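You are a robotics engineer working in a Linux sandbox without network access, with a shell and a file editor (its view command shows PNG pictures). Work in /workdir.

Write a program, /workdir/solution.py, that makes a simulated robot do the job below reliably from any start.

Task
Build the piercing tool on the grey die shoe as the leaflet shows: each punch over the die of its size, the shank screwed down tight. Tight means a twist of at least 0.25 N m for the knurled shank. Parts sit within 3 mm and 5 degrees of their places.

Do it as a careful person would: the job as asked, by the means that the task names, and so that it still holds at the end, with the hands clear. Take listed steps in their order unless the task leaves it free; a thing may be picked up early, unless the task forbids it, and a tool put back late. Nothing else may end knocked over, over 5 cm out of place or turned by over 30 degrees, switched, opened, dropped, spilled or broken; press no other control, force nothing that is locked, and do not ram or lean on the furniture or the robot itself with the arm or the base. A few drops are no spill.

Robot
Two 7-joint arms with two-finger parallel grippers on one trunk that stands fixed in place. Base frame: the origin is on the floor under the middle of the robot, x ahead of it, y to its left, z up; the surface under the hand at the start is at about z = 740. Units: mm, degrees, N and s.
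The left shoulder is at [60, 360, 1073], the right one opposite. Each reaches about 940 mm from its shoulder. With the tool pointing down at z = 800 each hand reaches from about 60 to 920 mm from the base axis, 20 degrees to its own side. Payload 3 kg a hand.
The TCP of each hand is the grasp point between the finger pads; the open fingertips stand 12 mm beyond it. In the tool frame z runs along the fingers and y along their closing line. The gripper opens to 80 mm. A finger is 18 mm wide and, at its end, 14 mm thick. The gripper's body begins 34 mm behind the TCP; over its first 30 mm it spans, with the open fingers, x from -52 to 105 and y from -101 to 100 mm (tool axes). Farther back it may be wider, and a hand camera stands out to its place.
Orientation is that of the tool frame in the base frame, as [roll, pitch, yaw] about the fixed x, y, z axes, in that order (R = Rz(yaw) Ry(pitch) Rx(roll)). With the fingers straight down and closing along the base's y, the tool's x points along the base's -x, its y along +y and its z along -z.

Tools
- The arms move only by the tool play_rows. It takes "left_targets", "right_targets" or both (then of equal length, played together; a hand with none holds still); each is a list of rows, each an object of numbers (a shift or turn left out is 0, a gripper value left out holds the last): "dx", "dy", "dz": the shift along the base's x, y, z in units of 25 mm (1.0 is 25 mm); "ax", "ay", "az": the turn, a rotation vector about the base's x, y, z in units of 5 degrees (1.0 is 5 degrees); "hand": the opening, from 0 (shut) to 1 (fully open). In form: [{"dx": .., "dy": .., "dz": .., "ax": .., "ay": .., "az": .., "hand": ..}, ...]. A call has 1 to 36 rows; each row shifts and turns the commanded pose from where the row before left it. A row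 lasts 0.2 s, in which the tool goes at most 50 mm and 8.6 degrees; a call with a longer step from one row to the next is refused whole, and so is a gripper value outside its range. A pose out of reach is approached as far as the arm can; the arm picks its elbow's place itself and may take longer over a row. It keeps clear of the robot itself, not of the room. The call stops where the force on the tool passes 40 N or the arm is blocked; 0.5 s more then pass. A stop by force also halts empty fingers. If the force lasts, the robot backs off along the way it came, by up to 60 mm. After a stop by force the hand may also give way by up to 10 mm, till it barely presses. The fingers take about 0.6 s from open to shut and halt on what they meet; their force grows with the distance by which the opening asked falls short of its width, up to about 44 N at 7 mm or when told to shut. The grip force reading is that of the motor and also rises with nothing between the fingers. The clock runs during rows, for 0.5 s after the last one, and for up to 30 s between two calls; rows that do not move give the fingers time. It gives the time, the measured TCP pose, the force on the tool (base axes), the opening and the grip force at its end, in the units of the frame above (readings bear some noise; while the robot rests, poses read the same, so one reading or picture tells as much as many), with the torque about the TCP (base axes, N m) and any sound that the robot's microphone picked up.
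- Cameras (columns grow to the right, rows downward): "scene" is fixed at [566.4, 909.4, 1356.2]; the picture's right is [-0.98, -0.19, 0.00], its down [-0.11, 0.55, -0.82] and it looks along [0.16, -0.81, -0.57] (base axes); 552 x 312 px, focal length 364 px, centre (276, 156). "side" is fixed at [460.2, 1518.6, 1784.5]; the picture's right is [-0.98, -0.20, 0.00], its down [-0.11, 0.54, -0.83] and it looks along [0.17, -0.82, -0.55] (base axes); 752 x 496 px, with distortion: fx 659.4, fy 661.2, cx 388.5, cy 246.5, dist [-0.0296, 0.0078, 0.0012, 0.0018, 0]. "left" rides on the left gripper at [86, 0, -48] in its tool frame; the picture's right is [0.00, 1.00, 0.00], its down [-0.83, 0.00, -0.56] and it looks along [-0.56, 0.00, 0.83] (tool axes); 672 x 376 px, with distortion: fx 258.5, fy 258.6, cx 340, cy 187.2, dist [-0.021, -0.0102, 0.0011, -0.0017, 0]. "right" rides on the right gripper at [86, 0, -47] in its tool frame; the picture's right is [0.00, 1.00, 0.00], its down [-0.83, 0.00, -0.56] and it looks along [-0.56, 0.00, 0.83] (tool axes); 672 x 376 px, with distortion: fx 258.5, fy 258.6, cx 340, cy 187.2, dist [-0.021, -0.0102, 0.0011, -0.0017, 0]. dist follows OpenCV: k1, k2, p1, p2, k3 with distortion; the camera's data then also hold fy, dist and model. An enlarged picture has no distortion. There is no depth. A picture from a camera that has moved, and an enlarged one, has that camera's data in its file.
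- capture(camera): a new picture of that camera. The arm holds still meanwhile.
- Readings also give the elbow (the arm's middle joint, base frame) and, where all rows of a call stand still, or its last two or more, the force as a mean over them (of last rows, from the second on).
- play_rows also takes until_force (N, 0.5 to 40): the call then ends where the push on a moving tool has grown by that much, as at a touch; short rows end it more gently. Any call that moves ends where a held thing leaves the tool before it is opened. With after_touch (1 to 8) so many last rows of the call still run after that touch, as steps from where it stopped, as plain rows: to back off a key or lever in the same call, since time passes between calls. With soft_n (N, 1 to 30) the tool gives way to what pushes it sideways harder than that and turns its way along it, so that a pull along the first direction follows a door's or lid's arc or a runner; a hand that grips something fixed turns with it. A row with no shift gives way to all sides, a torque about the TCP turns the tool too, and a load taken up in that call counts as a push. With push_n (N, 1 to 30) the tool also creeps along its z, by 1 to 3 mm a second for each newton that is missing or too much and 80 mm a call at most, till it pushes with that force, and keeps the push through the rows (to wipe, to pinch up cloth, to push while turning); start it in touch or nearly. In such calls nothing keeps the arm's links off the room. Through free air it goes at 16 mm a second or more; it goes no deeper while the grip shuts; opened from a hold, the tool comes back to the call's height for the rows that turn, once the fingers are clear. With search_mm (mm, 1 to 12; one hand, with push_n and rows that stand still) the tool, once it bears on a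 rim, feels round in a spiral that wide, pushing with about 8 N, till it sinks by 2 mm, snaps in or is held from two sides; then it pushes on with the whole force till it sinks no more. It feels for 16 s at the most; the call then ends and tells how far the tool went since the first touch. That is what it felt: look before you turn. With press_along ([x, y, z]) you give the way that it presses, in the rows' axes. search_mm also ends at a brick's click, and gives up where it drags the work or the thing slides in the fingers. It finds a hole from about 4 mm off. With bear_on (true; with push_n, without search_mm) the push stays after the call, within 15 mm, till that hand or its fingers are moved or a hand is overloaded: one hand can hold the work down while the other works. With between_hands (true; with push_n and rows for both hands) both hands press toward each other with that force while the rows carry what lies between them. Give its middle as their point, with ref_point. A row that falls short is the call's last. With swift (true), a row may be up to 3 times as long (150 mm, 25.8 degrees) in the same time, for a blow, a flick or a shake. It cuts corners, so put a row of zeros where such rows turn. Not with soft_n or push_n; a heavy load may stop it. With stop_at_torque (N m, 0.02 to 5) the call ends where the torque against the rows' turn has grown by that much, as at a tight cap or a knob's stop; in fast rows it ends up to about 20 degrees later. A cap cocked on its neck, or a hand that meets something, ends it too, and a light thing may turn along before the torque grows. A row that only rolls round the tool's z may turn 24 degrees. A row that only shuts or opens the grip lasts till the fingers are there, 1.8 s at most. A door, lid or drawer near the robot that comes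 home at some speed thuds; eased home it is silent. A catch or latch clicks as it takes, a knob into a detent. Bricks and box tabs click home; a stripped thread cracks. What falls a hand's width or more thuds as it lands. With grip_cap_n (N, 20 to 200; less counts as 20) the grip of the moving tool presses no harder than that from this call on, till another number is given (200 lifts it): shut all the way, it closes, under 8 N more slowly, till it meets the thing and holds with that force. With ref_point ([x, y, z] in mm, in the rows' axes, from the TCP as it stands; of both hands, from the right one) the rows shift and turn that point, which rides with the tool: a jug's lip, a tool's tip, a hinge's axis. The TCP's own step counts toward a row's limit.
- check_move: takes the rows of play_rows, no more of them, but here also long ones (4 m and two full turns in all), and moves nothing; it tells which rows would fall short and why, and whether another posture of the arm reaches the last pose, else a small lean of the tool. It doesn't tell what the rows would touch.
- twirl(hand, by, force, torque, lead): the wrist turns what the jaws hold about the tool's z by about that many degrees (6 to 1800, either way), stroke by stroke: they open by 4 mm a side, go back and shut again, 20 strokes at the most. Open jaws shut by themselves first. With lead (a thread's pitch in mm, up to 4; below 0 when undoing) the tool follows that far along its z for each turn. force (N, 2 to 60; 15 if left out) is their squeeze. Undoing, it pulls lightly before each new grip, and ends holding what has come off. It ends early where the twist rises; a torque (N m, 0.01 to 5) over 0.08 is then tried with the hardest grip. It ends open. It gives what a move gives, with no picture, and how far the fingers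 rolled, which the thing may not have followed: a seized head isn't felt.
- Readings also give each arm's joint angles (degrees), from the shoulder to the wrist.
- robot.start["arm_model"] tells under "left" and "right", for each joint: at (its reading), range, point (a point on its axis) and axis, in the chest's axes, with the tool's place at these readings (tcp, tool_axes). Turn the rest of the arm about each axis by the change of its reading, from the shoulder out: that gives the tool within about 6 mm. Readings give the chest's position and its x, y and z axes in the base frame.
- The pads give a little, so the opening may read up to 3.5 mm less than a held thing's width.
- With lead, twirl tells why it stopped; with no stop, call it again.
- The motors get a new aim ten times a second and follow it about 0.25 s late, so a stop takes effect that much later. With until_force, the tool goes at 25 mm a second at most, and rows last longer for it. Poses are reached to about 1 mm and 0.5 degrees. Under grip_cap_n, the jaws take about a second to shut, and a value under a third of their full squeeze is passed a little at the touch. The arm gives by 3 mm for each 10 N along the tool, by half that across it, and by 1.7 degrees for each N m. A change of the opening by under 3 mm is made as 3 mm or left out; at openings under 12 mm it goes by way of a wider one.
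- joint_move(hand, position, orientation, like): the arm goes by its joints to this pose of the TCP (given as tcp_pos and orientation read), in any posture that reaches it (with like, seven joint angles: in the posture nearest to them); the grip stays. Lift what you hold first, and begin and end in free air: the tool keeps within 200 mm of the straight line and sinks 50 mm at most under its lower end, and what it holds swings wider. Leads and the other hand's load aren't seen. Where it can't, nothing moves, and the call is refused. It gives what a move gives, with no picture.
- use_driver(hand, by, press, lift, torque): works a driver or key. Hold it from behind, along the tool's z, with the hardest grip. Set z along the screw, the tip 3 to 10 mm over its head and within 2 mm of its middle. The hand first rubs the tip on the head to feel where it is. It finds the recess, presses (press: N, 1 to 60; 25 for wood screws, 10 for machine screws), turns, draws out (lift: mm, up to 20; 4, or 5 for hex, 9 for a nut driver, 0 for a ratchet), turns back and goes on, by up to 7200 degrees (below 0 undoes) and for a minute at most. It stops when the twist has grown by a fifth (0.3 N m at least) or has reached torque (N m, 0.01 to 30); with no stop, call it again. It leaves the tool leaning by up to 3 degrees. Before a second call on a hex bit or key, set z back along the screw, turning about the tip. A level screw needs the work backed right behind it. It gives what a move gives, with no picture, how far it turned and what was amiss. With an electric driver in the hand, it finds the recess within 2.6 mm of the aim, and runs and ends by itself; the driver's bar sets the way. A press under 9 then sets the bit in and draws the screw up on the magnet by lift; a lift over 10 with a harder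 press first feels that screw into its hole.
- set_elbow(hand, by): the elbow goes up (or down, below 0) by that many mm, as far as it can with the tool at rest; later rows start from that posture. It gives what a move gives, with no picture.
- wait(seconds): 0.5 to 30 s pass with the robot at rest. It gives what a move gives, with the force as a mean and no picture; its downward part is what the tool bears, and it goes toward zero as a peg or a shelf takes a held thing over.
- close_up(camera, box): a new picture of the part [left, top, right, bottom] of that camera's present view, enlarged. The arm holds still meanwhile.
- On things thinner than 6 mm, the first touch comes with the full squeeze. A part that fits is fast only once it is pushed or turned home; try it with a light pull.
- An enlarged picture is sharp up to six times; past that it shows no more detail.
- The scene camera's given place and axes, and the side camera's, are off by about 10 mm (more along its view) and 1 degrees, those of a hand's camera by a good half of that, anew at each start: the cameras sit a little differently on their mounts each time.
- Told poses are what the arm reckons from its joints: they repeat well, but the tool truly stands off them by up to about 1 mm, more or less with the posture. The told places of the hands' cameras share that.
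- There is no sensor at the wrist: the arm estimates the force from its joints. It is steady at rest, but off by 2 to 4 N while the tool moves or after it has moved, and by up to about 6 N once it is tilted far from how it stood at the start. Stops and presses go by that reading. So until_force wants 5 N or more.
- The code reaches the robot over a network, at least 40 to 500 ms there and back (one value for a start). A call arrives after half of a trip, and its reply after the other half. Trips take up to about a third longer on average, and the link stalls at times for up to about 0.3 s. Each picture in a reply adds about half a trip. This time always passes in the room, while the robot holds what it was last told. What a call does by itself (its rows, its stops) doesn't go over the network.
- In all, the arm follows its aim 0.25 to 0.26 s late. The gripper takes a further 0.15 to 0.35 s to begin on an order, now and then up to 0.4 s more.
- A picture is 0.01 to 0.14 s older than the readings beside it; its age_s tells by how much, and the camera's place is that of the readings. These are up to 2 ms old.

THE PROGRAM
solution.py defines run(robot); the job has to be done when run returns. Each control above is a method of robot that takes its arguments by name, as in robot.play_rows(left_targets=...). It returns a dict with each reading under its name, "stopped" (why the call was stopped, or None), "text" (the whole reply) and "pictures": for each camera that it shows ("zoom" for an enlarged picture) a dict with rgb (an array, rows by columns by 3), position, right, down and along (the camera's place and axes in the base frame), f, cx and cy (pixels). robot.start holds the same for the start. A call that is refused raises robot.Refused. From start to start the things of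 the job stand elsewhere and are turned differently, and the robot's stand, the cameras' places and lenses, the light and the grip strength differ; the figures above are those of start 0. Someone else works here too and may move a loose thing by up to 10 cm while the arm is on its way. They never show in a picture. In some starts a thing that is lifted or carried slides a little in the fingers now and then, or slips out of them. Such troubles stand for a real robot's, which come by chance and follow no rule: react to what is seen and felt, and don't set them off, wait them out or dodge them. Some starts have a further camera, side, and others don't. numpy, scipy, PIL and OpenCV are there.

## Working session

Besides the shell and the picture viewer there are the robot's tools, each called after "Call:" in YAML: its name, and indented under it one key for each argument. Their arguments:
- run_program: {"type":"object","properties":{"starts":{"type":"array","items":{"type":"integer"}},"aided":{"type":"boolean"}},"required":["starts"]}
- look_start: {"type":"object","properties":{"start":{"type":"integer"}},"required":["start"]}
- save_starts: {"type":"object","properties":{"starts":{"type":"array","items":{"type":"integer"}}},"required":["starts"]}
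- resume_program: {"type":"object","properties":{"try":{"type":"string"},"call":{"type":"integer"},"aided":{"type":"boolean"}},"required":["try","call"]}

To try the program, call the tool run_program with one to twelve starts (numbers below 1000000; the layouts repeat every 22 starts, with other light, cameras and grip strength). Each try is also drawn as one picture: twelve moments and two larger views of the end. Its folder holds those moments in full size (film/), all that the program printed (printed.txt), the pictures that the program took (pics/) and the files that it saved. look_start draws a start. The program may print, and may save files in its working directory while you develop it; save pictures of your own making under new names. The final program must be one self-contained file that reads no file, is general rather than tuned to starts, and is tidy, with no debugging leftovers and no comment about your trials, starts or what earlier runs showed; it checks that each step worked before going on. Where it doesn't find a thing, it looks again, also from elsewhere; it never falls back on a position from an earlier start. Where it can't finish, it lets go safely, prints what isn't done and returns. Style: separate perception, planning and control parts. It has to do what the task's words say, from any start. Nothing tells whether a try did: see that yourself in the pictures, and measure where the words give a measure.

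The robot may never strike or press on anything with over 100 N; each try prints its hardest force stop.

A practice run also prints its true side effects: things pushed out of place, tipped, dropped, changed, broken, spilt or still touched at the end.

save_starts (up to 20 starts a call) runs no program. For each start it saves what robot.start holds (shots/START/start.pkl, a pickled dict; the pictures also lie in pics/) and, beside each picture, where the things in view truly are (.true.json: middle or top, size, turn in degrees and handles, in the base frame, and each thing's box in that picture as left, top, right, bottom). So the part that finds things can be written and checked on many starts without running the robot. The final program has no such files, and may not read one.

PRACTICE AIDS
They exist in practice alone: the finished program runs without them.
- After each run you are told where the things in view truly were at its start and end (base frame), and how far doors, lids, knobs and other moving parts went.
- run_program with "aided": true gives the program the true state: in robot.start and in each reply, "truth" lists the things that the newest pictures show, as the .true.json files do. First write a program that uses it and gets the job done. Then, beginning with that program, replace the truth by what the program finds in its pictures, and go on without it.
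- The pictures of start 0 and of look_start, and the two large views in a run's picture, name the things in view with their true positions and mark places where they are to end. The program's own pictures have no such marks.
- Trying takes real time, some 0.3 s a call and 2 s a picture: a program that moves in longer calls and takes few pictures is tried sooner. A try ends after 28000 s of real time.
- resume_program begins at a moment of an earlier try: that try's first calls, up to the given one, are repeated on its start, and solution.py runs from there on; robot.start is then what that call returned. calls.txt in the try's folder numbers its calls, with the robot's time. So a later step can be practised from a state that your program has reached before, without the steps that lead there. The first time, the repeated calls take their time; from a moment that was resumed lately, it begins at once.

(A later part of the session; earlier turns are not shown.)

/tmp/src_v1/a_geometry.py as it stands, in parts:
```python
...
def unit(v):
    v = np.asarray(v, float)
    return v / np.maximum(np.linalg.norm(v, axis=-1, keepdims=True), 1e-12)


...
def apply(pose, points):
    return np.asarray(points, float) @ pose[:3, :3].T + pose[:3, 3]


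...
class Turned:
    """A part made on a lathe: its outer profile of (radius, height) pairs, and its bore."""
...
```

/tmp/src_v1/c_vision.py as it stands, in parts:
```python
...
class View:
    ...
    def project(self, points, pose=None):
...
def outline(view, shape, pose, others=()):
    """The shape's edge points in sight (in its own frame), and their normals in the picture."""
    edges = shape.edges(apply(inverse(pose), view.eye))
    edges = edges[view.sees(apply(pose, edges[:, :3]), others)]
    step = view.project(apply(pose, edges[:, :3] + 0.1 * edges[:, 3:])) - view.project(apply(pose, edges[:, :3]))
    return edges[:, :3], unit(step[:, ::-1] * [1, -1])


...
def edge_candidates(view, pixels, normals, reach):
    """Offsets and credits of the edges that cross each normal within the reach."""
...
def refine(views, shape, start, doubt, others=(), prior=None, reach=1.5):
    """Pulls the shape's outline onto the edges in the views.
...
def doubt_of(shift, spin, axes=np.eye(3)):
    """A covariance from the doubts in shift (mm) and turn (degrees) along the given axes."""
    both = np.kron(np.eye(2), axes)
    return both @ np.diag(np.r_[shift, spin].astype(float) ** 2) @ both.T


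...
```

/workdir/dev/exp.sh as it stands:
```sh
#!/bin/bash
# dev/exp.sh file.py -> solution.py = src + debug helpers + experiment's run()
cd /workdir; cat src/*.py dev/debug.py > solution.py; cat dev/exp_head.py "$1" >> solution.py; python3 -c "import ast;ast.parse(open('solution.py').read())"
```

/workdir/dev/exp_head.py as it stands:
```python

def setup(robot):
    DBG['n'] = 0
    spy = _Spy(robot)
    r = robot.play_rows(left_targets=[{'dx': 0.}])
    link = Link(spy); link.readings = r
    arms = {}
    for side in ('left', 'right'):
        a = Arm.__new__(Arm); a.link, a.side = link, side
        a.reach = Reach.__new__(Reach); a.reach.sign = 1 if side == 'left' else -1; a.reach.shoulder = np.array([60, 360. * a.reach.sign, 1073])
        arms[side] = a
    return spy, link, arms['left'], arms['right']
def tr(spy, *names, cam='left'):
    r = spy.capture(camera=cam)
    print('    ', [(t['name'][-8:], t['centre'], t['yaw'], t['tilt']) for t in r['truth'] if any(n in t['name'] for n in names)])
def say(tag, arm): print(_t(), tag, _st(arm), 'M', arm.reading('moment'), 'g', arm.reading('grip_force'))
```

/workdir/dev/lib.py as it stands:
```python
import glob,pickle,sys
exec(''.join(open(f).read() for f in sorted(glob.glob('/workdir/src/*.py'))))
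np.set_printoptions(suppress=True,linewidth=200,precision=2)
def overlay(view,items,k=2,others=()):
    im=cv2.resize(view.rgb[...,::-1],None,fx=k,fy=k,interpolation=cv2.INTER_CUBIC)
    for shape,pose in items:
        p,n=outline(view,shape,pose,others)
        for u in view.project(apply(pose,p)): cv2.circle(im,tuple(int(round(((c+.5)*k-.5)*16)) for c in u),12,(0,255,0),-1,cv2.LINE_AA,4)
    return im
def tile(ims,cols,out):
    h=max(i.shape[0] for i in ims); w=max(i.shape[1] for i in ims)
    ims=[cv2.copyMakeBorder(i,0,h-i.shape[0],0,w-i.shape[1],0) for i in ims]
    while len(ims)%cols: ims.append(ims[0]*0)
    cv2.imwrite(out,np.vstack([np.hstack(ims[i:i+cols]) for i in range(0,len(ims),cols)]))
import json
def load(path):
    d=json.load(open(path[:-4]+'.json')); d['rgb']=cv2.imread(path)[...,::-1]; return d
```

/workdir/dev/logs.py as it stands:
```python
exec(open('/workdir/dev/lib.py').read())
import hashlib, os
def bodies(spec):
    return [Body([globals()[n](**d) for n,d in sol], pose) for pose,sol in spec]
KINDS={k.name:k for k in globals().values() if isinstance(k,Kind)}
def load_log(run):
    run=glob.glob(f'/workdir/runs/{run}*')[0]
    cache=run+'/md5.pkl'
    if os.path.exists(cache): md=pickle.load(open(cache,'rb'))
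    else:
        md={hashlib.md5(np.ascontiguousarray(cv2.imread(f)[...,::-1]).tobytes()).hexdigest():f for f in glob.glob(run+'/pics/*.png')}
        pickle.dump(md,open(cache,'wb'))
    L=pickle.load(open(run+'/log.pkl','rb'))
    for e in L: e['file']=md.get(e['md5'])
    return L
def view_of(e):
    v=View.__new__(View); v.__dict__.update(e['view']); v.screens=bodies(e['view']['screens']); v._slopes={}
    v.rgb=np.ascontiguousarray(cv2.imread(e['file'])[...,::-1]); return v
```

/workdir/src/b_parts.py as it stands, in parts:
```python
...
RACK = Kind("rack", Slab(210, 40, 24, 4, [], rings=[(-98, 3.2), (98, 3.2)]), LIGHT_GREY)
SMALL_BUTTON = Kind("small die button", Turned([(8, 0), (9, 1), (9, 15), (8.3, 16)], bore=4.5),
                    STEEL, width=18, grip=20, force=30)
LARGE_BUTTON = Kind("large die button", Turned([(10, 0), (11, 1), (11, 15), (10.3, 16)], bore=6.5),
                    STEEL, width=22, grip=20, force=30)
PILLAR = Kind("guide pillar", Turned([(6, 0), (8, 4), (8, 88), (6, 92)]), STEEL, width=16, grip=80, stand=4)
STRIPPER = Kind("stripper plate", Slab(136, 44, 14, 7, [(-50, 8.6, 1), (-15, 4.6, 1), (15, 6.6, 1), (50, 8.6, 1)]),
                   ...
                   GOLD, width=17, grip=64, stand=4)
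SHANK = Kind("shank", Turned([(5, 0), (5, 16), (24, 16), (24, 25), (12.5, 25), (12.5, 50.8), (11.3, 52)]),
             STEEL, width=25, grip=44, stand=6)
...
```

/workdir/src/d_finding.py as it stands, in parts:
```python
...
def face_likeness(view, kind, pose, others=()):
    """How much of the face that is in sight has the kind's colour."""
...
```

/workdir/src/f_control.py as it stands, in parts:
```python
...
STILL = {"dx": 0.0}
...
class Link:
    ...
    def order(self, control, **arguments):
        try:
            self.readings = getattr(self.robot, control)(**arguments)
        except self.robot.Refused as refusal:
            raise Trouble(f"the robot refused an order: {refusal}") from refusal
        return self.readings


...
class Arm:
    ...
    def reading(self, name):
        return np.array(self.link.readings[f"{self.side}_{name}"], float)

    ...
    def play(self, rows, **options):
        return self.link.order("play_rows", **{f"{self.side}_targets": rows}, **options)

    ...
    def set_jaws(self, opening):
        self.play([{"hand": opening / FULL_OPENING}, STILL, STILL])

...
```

Call:
resume_program:
  try: "016_start0"
  call: 386
  aided: true

```text
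start 0: the program ran to its end; ended at 691 s after 20 calls; force stops 0; side effects: pt shank is still touched; picture: runs/022_start0/film.png
truly, at the start (base frame, mm): stripper plate middle [631.0, 409.0, 747.0], turned -70.0 degrees; top plate middle [730.0, 269.0, 748.0], turned -89.0 degrees; guide pillar middle [820.0, -60.0, 790.0], turned -90.0 degrees; small die button middle [712.0, 110.0, 748.0], turned -68.0 degrees; blue die spring middle [838.0, 308.0, 756.0], turned -67.0 degrees; small punch middle [820.0, -160.0, 777.0], turned -90.0 degrees; guide pillar middle [820.0, -110.0, 790.0], turned -90.0 degrees; large die button middle [723.0, -19.0, 748.0], turned -93.0 degrees; blue die spring middle [853.0, 361.0, 756.0], turned -76.0 degrees; large punch middle [820.0, -210.0, 777.0], turned -90.0 degrees; knurled shank middle [700.0, -180.0, 772.0], turned -90.0 degrees
truly, at the end (base frame, mm): stripper plate middle [790.0, 129.0, 773.0], turned -90.0 degrees; top plate middle [790.0, 130.0, 820.0], turned -89.0 degrees; guide pillar middle [790.0, 180.0, 792.0], turned -61.0 degrees; blue die spring middle [791.0, 80.0, 796.0], turned -138.0 degrees; small punch middle [789.0, 145.0, 804.0], turned -58.0 degrees; guide pillar middle [790.0, 80.0, 792.0], turned -77.0 degrees; blue die spring middle [790.0, 180.0, 796.0], turned -99.0 degrees; large punch middle [790.0, 115.0, 804.0], turned -104.0 degrees; knurled shank middle [791.0, 129.0, 862.0], turned -52.0 degrees; leaflet middle [1082.0, 238.0, 873.0], turned -103.0 degrees
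shut 673.5 [790.3, 129.2, 870.6] [-1.7, -0.2, 2.0] 24.6  [([790.0, 129.0, 820.0], -90.0, 0), ([790.0, 129.0, 853.0], -60.0, 0)]
back 1 675.4 [790.2, 129.2, 870.6] [-1.4, -0.1, 1.7] 24.6  [([790.0, 129.0, 820.0], -90.0, 0), ([790.0, 129.0, 853.0], -59.0, 0)]
back 1 677.3 [790.2, 129.2, 870.6] [-1.3, 0.1, 1.6] 24.6  [([790.0, 129.0, 820.0], -90.0, 0), ([790.0, 129.0, 853.0], -58.0, 0)]
back 2 679.3 [790.1, 129.3, 870.6] [-1.6, -0.1, 1.6] 24.6  [([790.0, 129.0, 820.0], -89.0, 0), ([790.0, 129.0, 853.0], -56.0, 0)]
back 4 681.2 [790.3, 129.6, 870.6] [-1.6, 0.3, 1.1] 24.6  [([790.0, 129.0, 820.0], -88.0, 0), ([790.0, 129.0, 853.0], -55.0, 0)]
back 10 683.2 [790.8, 129.2, 870.6] [-0.7, 0.8, -0.1] 24.3  [([790.0, 129.0, 820.0], -88.0, 0), ([790.0, 129.0, 853.0], -55.0, 0)]
back 20 685.3 [790.7, 129.3, 870.7] [0.8, 0.2, 0.7] 24.4  [([790.0, 129.0, 820.0], -88.0, 1), ([790.0, 129.0, 853.0], -55.0, 1)]
back 40 687.2 [790.4, 129.9, 870.5] [-0.6, 4.4, -0.2] 24.6  [([790.0, 129.0, 820.0], -87.0, 0), ([790.0, 129.0, 853.0], -54.0, 0)]
lift 689.1 [790.3, 129.7, 870.6] [0.7, 3.7, -1.5] 24.6  [([790.0, 129.0, 820.0], -87.0, 0), ([790.0, 129.0, 853.0], -54.0, 0)]
lift 691.0 [790.4, 128.6, 875.5] [-1.0, 0.7, -2.2] 25.1  [([790.0, 130.0, 820.0], -89.0, 0), ([791.0, 129.0, 862.0], -52.0, 1)]
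```

```bash
cd /workdir
grep -h "took" runs/016_start1/printed.txt | cut -c1-130
cat > /tmp/e.py <<'EOF'
def run(robot):
    spy, link, L, R = setup(robot)
    say('start', L); tr(spy, 'shank', 'top plate')
    for k in range(4):
        L.play([{'hand': 0.}], grip_cap_n=40); L.play([STILL] * 2); say('shut', L)
        m = []
        for i in range(4):
            L.play([{'az': -.3}] * 2); m.append(L.reading('moment')[2])
        print(m, [link.order('wait', seconds=.5)['left_moment'][2] for _ in range(3)]); tr(spy, 'shank', 'top plate')
        L.set_jaws(39); print('open', L.reading('moment')[2], [link.order('wait', seconds=.5)['left_moment'][2] for _ in range(2)]); tr(spy, 'shank', 'top plate')
EOF
dev/exp.sh /tmp/e.py
```

```text
 203.3 #132   took l [675.6  32.5 785.7] h-28 t-0.1 r-0.3 F[ 0.7 -0.3 -1.6] w21.0 grip 39.1 held [-1.37  0.1  19.74]
 258.7 #164   took l [627.9 -33.3 786.2] h-35 t0.1 r-0.3 F[ 0.9 -0.7 -1.3] w16.8 grip 39.0 held [-0.16 -0.18 20.04]
```

Call:
resume_program:
  try: "016_start0"
  call: 389
  aided: true

```text
start 0: the program ran to its end; ended at 864 s after 58 calls; force stops 1, the hardest at 84 N; side effects: none; picture: runs/023_start0/film.png
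truly, at the start (base frame, mm): stripper plate middle [631.0, 409.0, 747.0], turned -70.0 degrees; top plate middle [730.0, 269.0, 748.0], turned -89.0 degrees; guide pillar middle [820.0, -60.0, 790.0], turned -90.0 degrees; small die button middle [712.0, 110.0, 748.0], turned -68.0 degrees; blue die spring middle [838.0, 308.0, 756.0], turned -67.0 degrees; small punch middle [820.0, -160.0, 777.0], turned -90.0 degrees; guide pillar middle [820.0, -110.0, 790.0], turned -90.0 degrees; large die button middle [723.0, -19.0, 748.0], turned -93.0 degrees; blue die spring middle [853.0, 361.0, 756.0], turned -76.0 degrees; large punch middle [820.0, -210.0, 777.0], turned -90.0 degrees; knurled shank middle [700.0, -180.0, 772.0], turned -90.0 degrees
truly, at the end (base frame, mm): stripper plate middle [790.0, 130.0, 773.0], turned -90.0 degrees; top plate middle [790.0, 130.0, 820.0], turned -92.0 degrees; guide pillar middle [791.0, 180.0, 792.0], turned -74.0 degrees; guide pillar middle [789.0, 80.0, 792.0], turned -82.0 degrees; blue die spring middle [791.0, 180.0, 796.0], turned -105.0 degrees; large punch middle [790.0, 115.0, 804.0], turned -81.0 degrees; knurled shank middle [790.0, 130.0, 847.0], turned 120.0 degrees; leaflet middle [1082.0, 238.0, 873.0], turned -103.0 degrees
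 805.6 #0 start l [789.5 130.4 864.3] h160 t0.3 r-0.0 F[-0.4  0.4  0.5] w39.3 M [-0.11 -0.15  0.1 ] g 0.0
     [('op plate', [790.0, 130.0, 820.0], -91.0, 0), ('ed shank', [790.0, 130.0, 847.0], 127.0, 0)]
 808.2 #3 shut l [789.5 130.3 864.3] h160 t0.3 r-0.0 F[-0.2  0.2  0.4] w24.3 M [-0.09 -0.17  0.08] g 43.8
[np.float64(0.48), np.float64(0.53), np.float64(0.59), np.float64(0.47)] [0.39, 0.34, 0.31]
     [('op plate', [790.0, 130.0, 820.0], -93.0, 0), ('ed shank', [790.0, 130.0, 847.0], 122.0, 0)]
open 0.08 [0.09, 0.07]
     [('op plate', [790.0, 130.0, 820.0], -92.0, 0), ('ed shank', [790.0, 130.0, 847.0], 122.0, 0)]
 822.9 #17 shut l [789.7 130.4 864.4] h148 t0.4 r0.0 F[-0.7 -0.3 -0.6] w24.4 M [-0.01 -0.32  0.12] g 44.1
[np.float64(0.51), np.float64(0.43), np.float64(0.42), np.float64(0.16)] [0.13, 0.18, 0.16]
     [('op plate', [790.0, 130.0, 820.0], -92.0, 0), ('ed shank', [790.0, 130.0, 847.0], 121.0, 0)]
open 0.0 [-0.01, 0.0]
     [('op plate', [790.0, 130.0, 820.0], -92.0, 0), ('ed shank', [790.0, 130.0, 847.0], 121.0, 0)]
 837.6 #31 shut l [790.  130.3 864.4] h136 t0.4 r-0.0 F[-0.4  0.2 -0.5] w24.3 M [-0.12 -0.32  0.03] g 43.9
[np.float64(0.47), np.float64(0.54), np.float64(0.69), np.float64(0.52)] [0.44, 0.4, 0.37]
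     [('op plate', [790.0, 130.0, 820.0], -93.0, 0), ('ed shank', [790.0, 130.0, 847.0], 120.0, 0)]
open 0.09 [0.08, 0.09]
     [('op plate', [790.0, 130.0, 820.0], -92.0, 0), ('ed shank', [790.0, 130.0, 847.0], 120.0, 0)]
 852.2 #45 shut l [789.8 130.6 864.4] h124 t0.5 r0.1 F[-0.5 -0.2 -0.8] w24.4 M [-0.27 -0.3   0.1 ] g 43.8
[np.float64(0.46), np.float64(0.39), np.float64(0.24), np.float64(0.18)] [0.18, 0.15, 0.19]
     [('op plate', [790.0, 130.0, 820.0], -92.0, 0), ('ed shank', [790.0, 130.0, 847.0], 120.0, 0)]
open 0.04 [0.06, 0.04]
     [('op plate', [790.0, 130.0, 820.0], -92.0, 0), ('ed shank', [790.0, 130.0, 847.0], 120.0, 0)]
```

```bash
cd /workdir && cat > /tmp/a.py <<'EOF'
exec(open('/workdir/dev/logs.py').read())
import collections
S=collections.defaultdict(list); OFF=collections.defaultdict(list)
for run in ('016_start0','016_start1'):
  for e in load_log(run):
    k=KINDS[e['kind']]
    if not k.shape.round or e['score']<0.34 or not e['file']: continue
    v=view_of(e); pts,nor=outline(v,k.shape,e['pose'],bodies(e['others']))
    px=v.project(apply(e['pose'],pts)); off,cr=edge_candidates(v,px,nor,4)
    w=(cr*np.exp(-.5*(off/.9)**2)).max(1)
    best=off[np.arange(len(off)),(cr*np.exp(-.5*(off/3)**2)).argmax(1)]
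    out=((v.project(apply(e['pose'],pts*[1.01,1.01,1]))-px)*nor).sum(1)/(0.01*np.hypot(pts[:,0],pts[:,1]))
    for p,x,b,o in zip(pts,w,best,out):
        key=(round(math.hypot(p[0],p[1]),1),round(p[2],1))
        if not any(abs(key[1]-z)<.01 for z in k.shape.profile[:,1]): key=(key[0] if key[0] in k.shape.profile[:,0] else -1,'flank')
        S[k.name,key].append(x)
        if abs(o)>1.5: OFF[k.name,key].append(b/o)
for key in sorted(S,key=str): print(key,len(S[key]),f'{np.mean(S[key]):.2f}', f'{np.median(OFF[key]):.2f}' if OFF[key] else '')
L=load_log('016_start0'); ims=[]
for e in L:
    if e['n'] in (131,134,125,372,383,385):
        v=view_of(e); k=KINDS[e['kind']]; c=v.project(apply(e['pose'],[0,0,k.shape.height/2])); h=90 if 'button' in k.name else 170
        for im in (cv2.resize(v.rgb[...,::-1],None,fx=4,fy=4,interpolation=cv2.INTER_CUBIC),overlay(v,[(k.shape,e['pose'])],k=4,others=bodies(e['others']))):
            ims.append(cv2.resize(cv2.getRectSubPix(im,(8*h,8*h),(float(c[0]*4),float(c[1]*4))),(450,450),interpolation=cv2.INTER_AREA))
tile(ims,4,'/workdir/v/a.png')
EOF
python3 /tmp/a.py
```

```text
('die spring', (14.2, 'flank')) 576 0.68 0.01
('die spring', (14.2, np.float64(0.0))) 479 0.74 -0.03
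('die spring', (14.2, np.float64(32.0))) 873 0.58 0.17
('die spring', (8.8, np.float64(32.0))) 550 0.57 -0.17
('guide pillar', (-1, 'flank')) 40 0.72 0.09
('guide pillar', (6.0, np.float64(92.0))) 300 0.34 0.21
('guide pillar', (8.0, 'flank')) 1029 0.71 0.01
('guide pillar', (8.0, np.float64(4.0))) 34 0.77 0.05
('guide pillar', (8.0, np.float64(88.0))) 295 0.25 0.05
('large die button', (10.0, np.float64(0.0))) 60 0.69 0.19
('large die button', (10.3, np.float64(16.0))) 486 0.77 0.01
('large die button', (11.0, 'flank')) 111 0.42 -0.11
('large die button', (11.0, np.float64(1.0))) 231 0.59 0.10
('large die button', (11.0, np.float64(15.0))) 310 0.69 -0.09
('large die button', (6.5, np.float64(16.0))) 324 0.62 -0.10
('large punch', (6.0, 'flank')) 205 0.63 -0.06
('large punch', (6.0, np.float64(0.0))) 13 0.71 0.11
('large punch', (7.9, np.float64(66.0))) 186 0.61 0.10
('large punch', (8.5, 'flank')) 40 0.80 -0.05
('large punch', (8.5, np.float64(57.0))) 98 0.73 -0.05
('large punch', (8.5, np.float64(65.4))) 188 0.74 -0.01
('shank', (11.3, np.float64(52.0))) 423 0.64 -0.15
('shank', (12.5, 'flank')) 248 0.74 0.11
('shank', (12.5, np.float64(25.0))) 236 0.54 -0.20
('shank', (12.5, np.float64(50.8))) 420 0.16 -0.13
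('shank', (24.0, 'flank')) 108 0.81 0.11
('shank', (24.0, np.float64(16.0))) 410 0.45 -0.05
('shank', (24.0, np.float64(25.0))) 653 0.33 -0.00
('small die button', (4.5, np.float64(16.0))) 260 0.60 -0.18
('small die button', (8.0, np.float64(0.0))) 54 0.77 0.14
('small die button', (8.3, np.float64(16.0))) 410 0.75 0.03
('small die button', (9.0, 'flank')) 109 0.30 -0.13
('small die button', (9.0, np.float64(1.0))) 203 0.59 0.06
('small die button', (9.0, np.float64(15.0))) 269 0.60 -0.12
('small punch', (4.0, 'flank')) 184 0.72 0.02
('small punch', (4.0, np.float64(0.0))) 11 0.78 0.01
('small punch', (5.9, np.float64(66.0))) 134 0.51 0.13
('small punch', (6.5, 'flank')) 40 0.86 -0.07
('small punch', (6.5, np.float64(57.0))) 76 0.91 -0.05
('small punch', (6.5, np.float64(65.4))) 144 0.85 0.01
```

View /workdir/v/a.png

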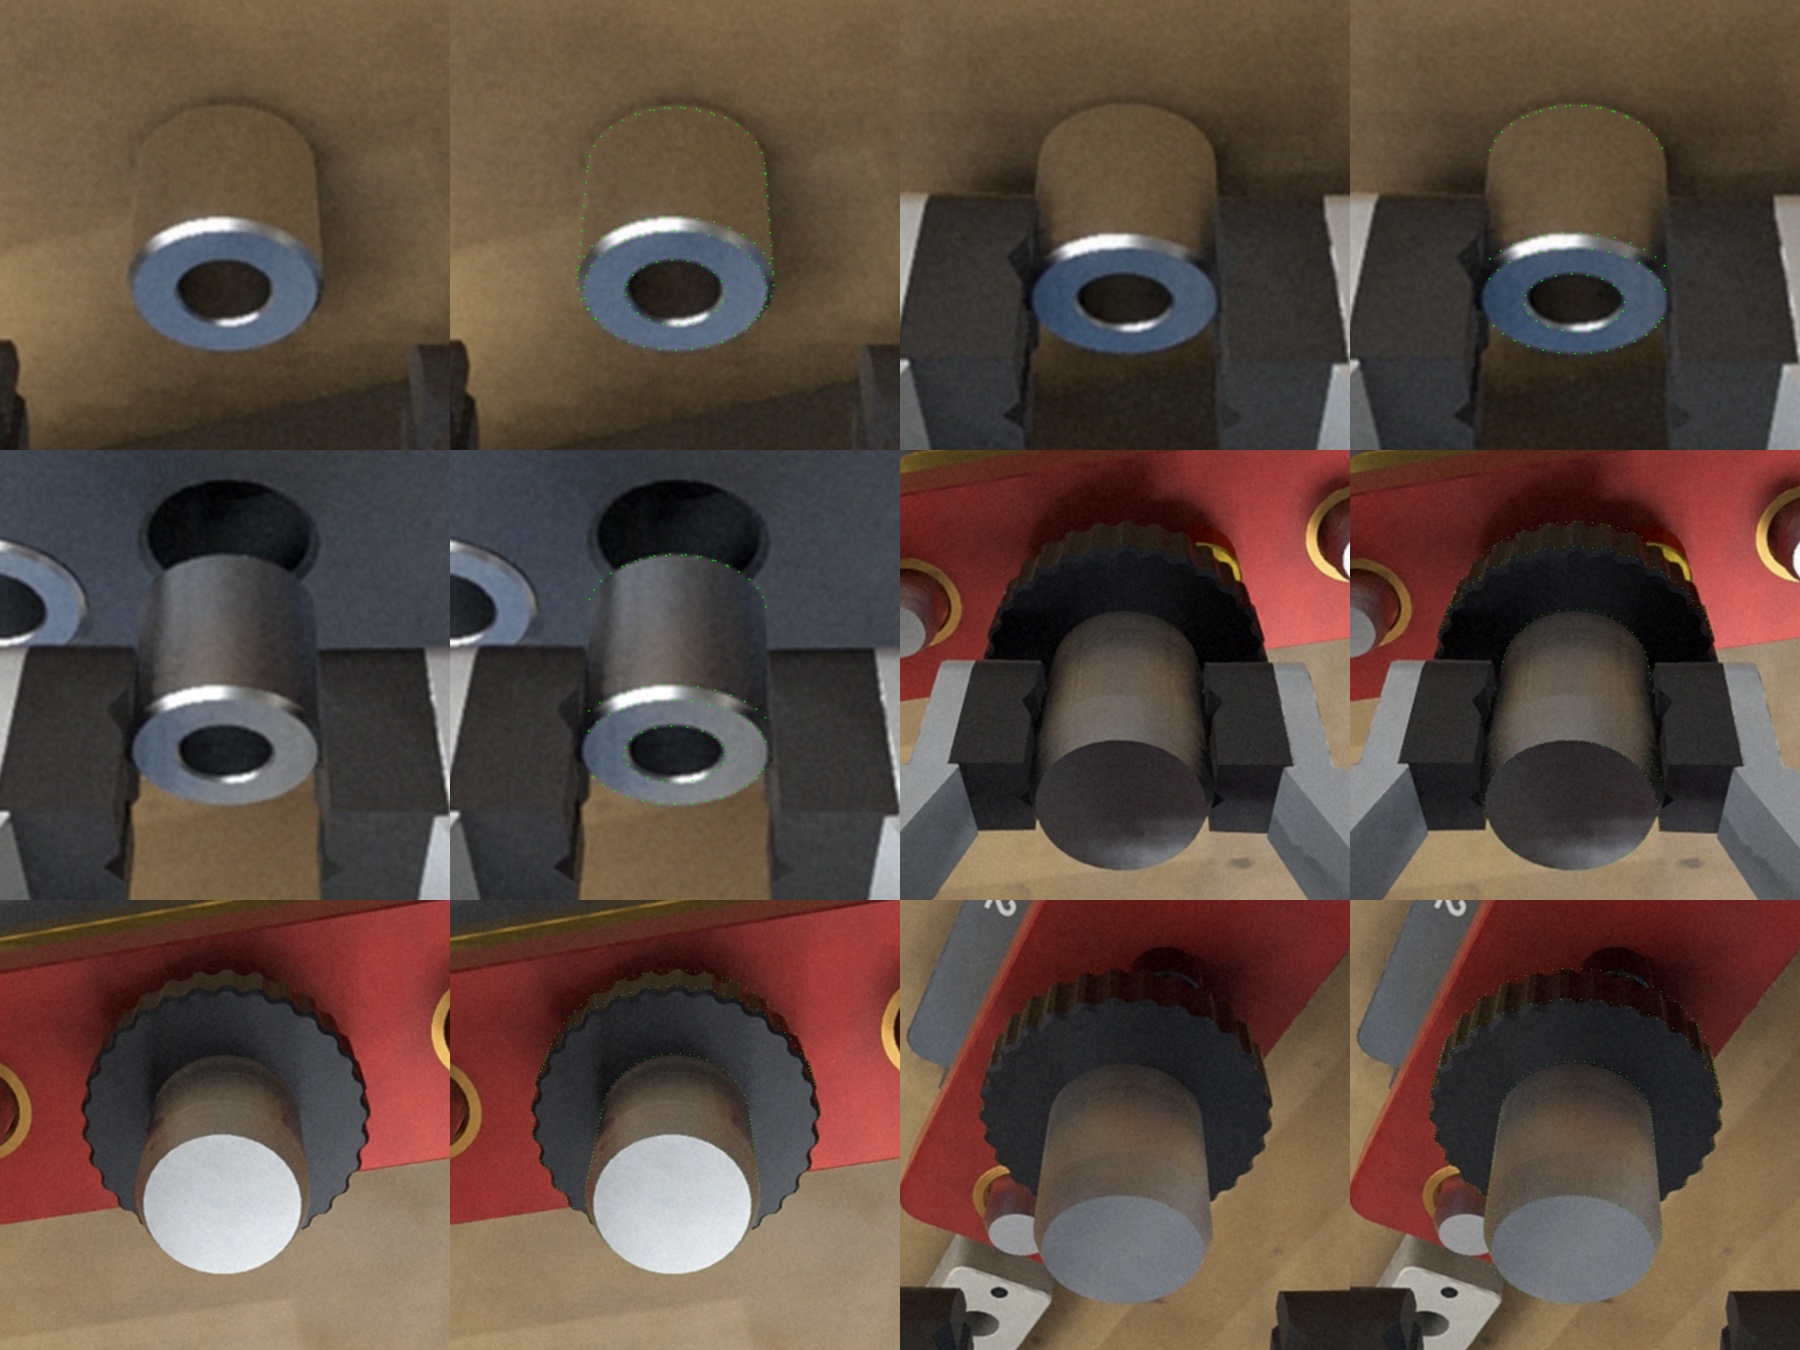

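```bash
cd /workdir && cat > /tmp/a.py <<'EOF'
exec(open('/workdir/dev/logs.py').read())
import time
E=[e for run in ('016_start0','016_start1') for e in load_log(run) if e['score']>0.34 and e['file'] and e['truth']]
def ev(name,shape,es):
    out=[]
    for e,v in es:
        m=refine([v],shape,e['pose'],doubt_of([2,2,2],[.3,.3,3]),bodies(e['others']))
        c=apply(m.pose,[0,0,shape.height/2]); t=min((t for t in e['truth'] if name.split()[-1] in t['name']),key=lambda t:np.linalg.norm(c-t['centre']))
        out.append([m.score,(c-t['centre'])@unit(v.eye-c)])
    return np.mean(out,0),np.std(out,0)
def opt(name,make,x,steps):
    es=[(e,view_of(e)) for e in E if e['kind']==name]; es=[(e,v) for e,v in es if np.linalg.norm(v.eye-e['pose'][:3,3])<260][:12]
    best=ev(name,make(*x),es); print(name,len(es),x,best)
    for it in range(2):
        for i,s in enumerate(steps):
            for d in (1,-1):
                while s:
                    y=list(x); y[i]=round(y[i]+d*s,2); r=ev(name,make(*y),es)
                    if r[0][0]>best[0][0]+1e-3: x,best=y,r
                    else: break
    print('  ->',x,best)
opt('shank',lambda R,z0,z1,zc,rt:Turned([(5,0),(5,z0),(R,z0),(R,z1),(12.5,z1),(12.5,zc),(rt,52)]),[23.6,16,25,48,11.2],[.2,.5,.5,1,.1])
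opt('guide pillar',lambda zc,rt:Turned([(6,0),(8,4),(8,zc),(rt,92)]),[88,6],[.5,.15])
opt('small die button',lambda r,zc,rt,b:Turned([(r-1,0),(r,1),(r,zc),(rt,16)],bore=b),[9,15,8.3,4.5],[0,.15,.1,.1])
opt('large die button',lambda r,zc,rt,b:Turned([(r-1,0),(r,1),(r,zc),(rt,16)],bore=b),[11,15,10.3,6.5],[0,.15,.1,.1])
EOF
time python3 /tmp/a.py
```

```text
shank 5 [23.6, 16, 25, 48, 11.2] (array([ 0.39, -0.73]), array([0.03, 1.22]))
  -> [23.8, 17.0, 26.5, 49, 11.0] (array([0.49, 0.55]), array([0.03, 0.31]))
guide pillar 8 [88, 6] (array([0.58, 0.42]), array([0.09, 0.35]))
  -> [89.0, 6.45] (array([ 0.67, -0.5 ]), array([0.09, 0.23]))
small die button 9 [9, 15, 8.3, 4.5] (array([0.67, 1.31]), array([0.04, 0.79]))
  -> [9, 15.15, 8.3, 4.3] (array([0.69, 1.14]), array([0.04, 0.67]))
large die button 8 [11, 15, 10.3, 6.5] (array([0.68, 0.92]), array([0.03, 0.75]))
  -> [11, 15.15, 10.3, 6.3] (array([0.69, 0.78]), array([0.03, 0.58]))
real	0m5.941s
user	0m5.453s
sys	0m0.273s
```

```bash
cd /workdir && python3 - <<'EOF'
def sub(path, old, new, count=1):
    s=open(path).read(); assert old in s, (path, old); open(path,'w').write(s.replace(old,new,count))
p='src/b_parts.py'
sub(p,'(9, 15), (8.3, 16)], bore=4.5','(9, 15.2), (8.35, 16)], bore=4.3')
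sub(p,'(11, 15), (10.3, 16)], bore=6.5','(11, 15.2), (10.35, 16)], bore=6.3')
sub(p,'[(6, 0), (8, 4), (8, 88), (6, 92)]','[(6.3, 0), (8, 3.3), (8, 88.8), (6.3, 92)]')
sub(p,'(5, 16), (24, 16), (24, 25), (12.5, 25), (12.5, 50.8), (11.3, 52)]','(5, 16.5), (23.8, 16.5), (23.8, 26), (12.5, 26), (12.5, 49), (11, 52)]')
EOF
cat > /tmp/a.py <<'EOF'
exec(open('/workdir/dev/logs.py').read())
for run in ('016_start0','016_start1'):
  for e in load_log(run):
    if e['n']<125 and e['score']>0.25 and e['kind']!='die shoe': 
        v=view_of(e); print(run[-1],e['n'],e['kind'],f"{e['score']:.2f} tint {face_likeness(v,KINDS[e['kind']],e['pose'],bodies(e['others'])):.2f}",e['pose'][:2,3].round(), round(np.linalg.norm(v.eye-e['pose'][:3,3])))
EOF
python3 /tmp/a.py | awk '{printf "%s | ", $0; if (NR%2==0) print ""}'
```

```text
0 29 rack 0.30 tint 0.85 [1004.  350.] 562 | 0 30 rack 0.32 tint 0.62 [976. 230.] 539 | 
0 31 rack 0.33 tint 0.43 [952. 127.] 540 | 0 32 top plate 0.62 tint 0.95 [729. 269.] 373 | 
0 33 stripper plate 0.59 tint 0.99 [630. 409.] 361 | 0 35 die spring 0.61 tint 0.98 [838. 308.] 436 | 
0 36 die spring 0.66 tint 0.98 [852. 361.] 452 | 0 39 small die button 0.58 tint 0.97 [712. 110.] 404 | 
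0 44 rack 0.79 tint 0.92 [ 820. -135.] 433 | 0 45 shank 0.52 tint 1.00 [ 701. -181.] 368 | 
0 46 large die button 0.65 tint 1.00 [724. -19.] 404 | 0 47 guide pillar 0.47 tint 0.54 [822. -60.] 442 | 
0 48 guide pillar 0.57 tint 0.45 [ 821. -110.] 433 | 0 49 large punch 0.27 tint 0.04 [ 822. -159.] 433 | 
0 49 small punch 0.78 tint 0.95 [ 821. -160.] 432 | 0 50 large punch 0.70 tint 0.95 [ 821. -211.] 436 | 
0 69 rack 0.29 tint 0.89 [1004.  350.] 562 | 0 70 rack 0.32 tint 0.66 [977. 230.] 538 | 
0 72 top plate 0.62 tint 0.96 [729. 270.] 372 | 0 73 stripper plate 0.60 tint 1.00 [631. 410.] 361 | 
0 76 die spring 0.64 tint 0.98 [853. 361.] 451 | 0 77 die spring 0.61 tint 0.99 [838. 308.] 436 | 
0 79 small die button 0.58 tint 1.00 [712. 110.] 404 | 0 84 rack 0.78 tint 0.91 [ 820. -136.] 433 | 
0 85 shank 0.53 tint 1.00 [ 701. -181.] 367 | 0 86 large die button 0.64 tint 0.99 [724. -19.] 404 | 
0 87 guide pillar 0.46 tint 0.53 [822. -60.] 441 | 0 88 guide pillar 0.59 tint 0.43 [ 821. -111.] 433 | 
0 89 large punch 0.26 tint 0.04 [ 822. -159.] 432 | 0 89 small punch 0.76 tint 0.94 [ 821. -161.] 431 | 
0 90 large punch 0.68 tint 0.94 [ 821. -211.] 436 | 0 93 large die button 0.67 tint 0.79 [723. -19.] 121 | 
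0 100 large die button 0.68 tint 0.47 [722. -19.] 108 | 0 103 large die button 0.62 tint 0.62 [788. 116.] 109 | 
0 123 large die button 0.63 tint 0.93 [790. 115.] 145 | 1 29 rack 0.32 tint 0.87 [980. 321.] 531 | 
1 30 rack 0.40 tint 0.69 [955. 185.] 520 | 1 31 top plate 0.70 tint 0.93 [689. 331.] 349 | 
1 32 stripper plate 0.61 tint 0.99 [617. 306.] 327 | 1 34 die spring 0.63 tint 0.97 [742. 226.] 374 | 
1 35 die spring 0.66 tint 0.98 [856. 270.] 438 | 1 36 large die button 0.67 tint 1.00 [675.  33.] 424 | 
1 38 guide pillar 0.30 tint 0.98 [960. 211.] 517 | 1 38 large punch 0.31 tint 0.00 [963. 212.] 519 | 
1 45 shank 0.52 tint 1.00 [ 700. -180.] 355 | 1 46 small die button 0.53 tint 0.98 [626. -32.] 356 | 
1 54 large punch 0.27 tint 0.10 [955. 155.] 453 | 1 55 large punch 0.28 tint 0.00 [948. 114.] 445 | 
1 85 rack 0.31 tint 0.88 [979. 312.] 529 | 1 86 rack 0.41 tint 0.70 [955. 185.] 519 | 
1 87 top plate 0.70 tint 0.94 [690. 331.] 348 | 1 88 stripper plate 0.60 tint 0.98 [617. 306.] 327 | 
1 90 die spring 0.63 tint 0.99 [742. 227.] 373 | 1 91 die spring 0.67 tint 0.98 [856. 270.] 437 | 
1 92 large die button 0.65 tint 1.00 [675.  33.] 424 | 1 94 guide pillar 0.31 tint 0.97 [961. 211.] 517 | 
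1 94 large punch 0.30 tint 0.00 [962. 211.] 518 | 1 94 small punch 0.33 tint 0.00 [964. 213.] 519 | 
1 101 shank 0.52 tint 1.00 [ 700. -180.] 355 | 1 102 small die button 0.55 tint 0.97 [626. -32.] 356 | 
1 110 large punch 0.28 tint 0.03 [953. 154.] 451 | 1 111 large punch 0.27 tint 0.00 [948. 113.] 444 | 
```

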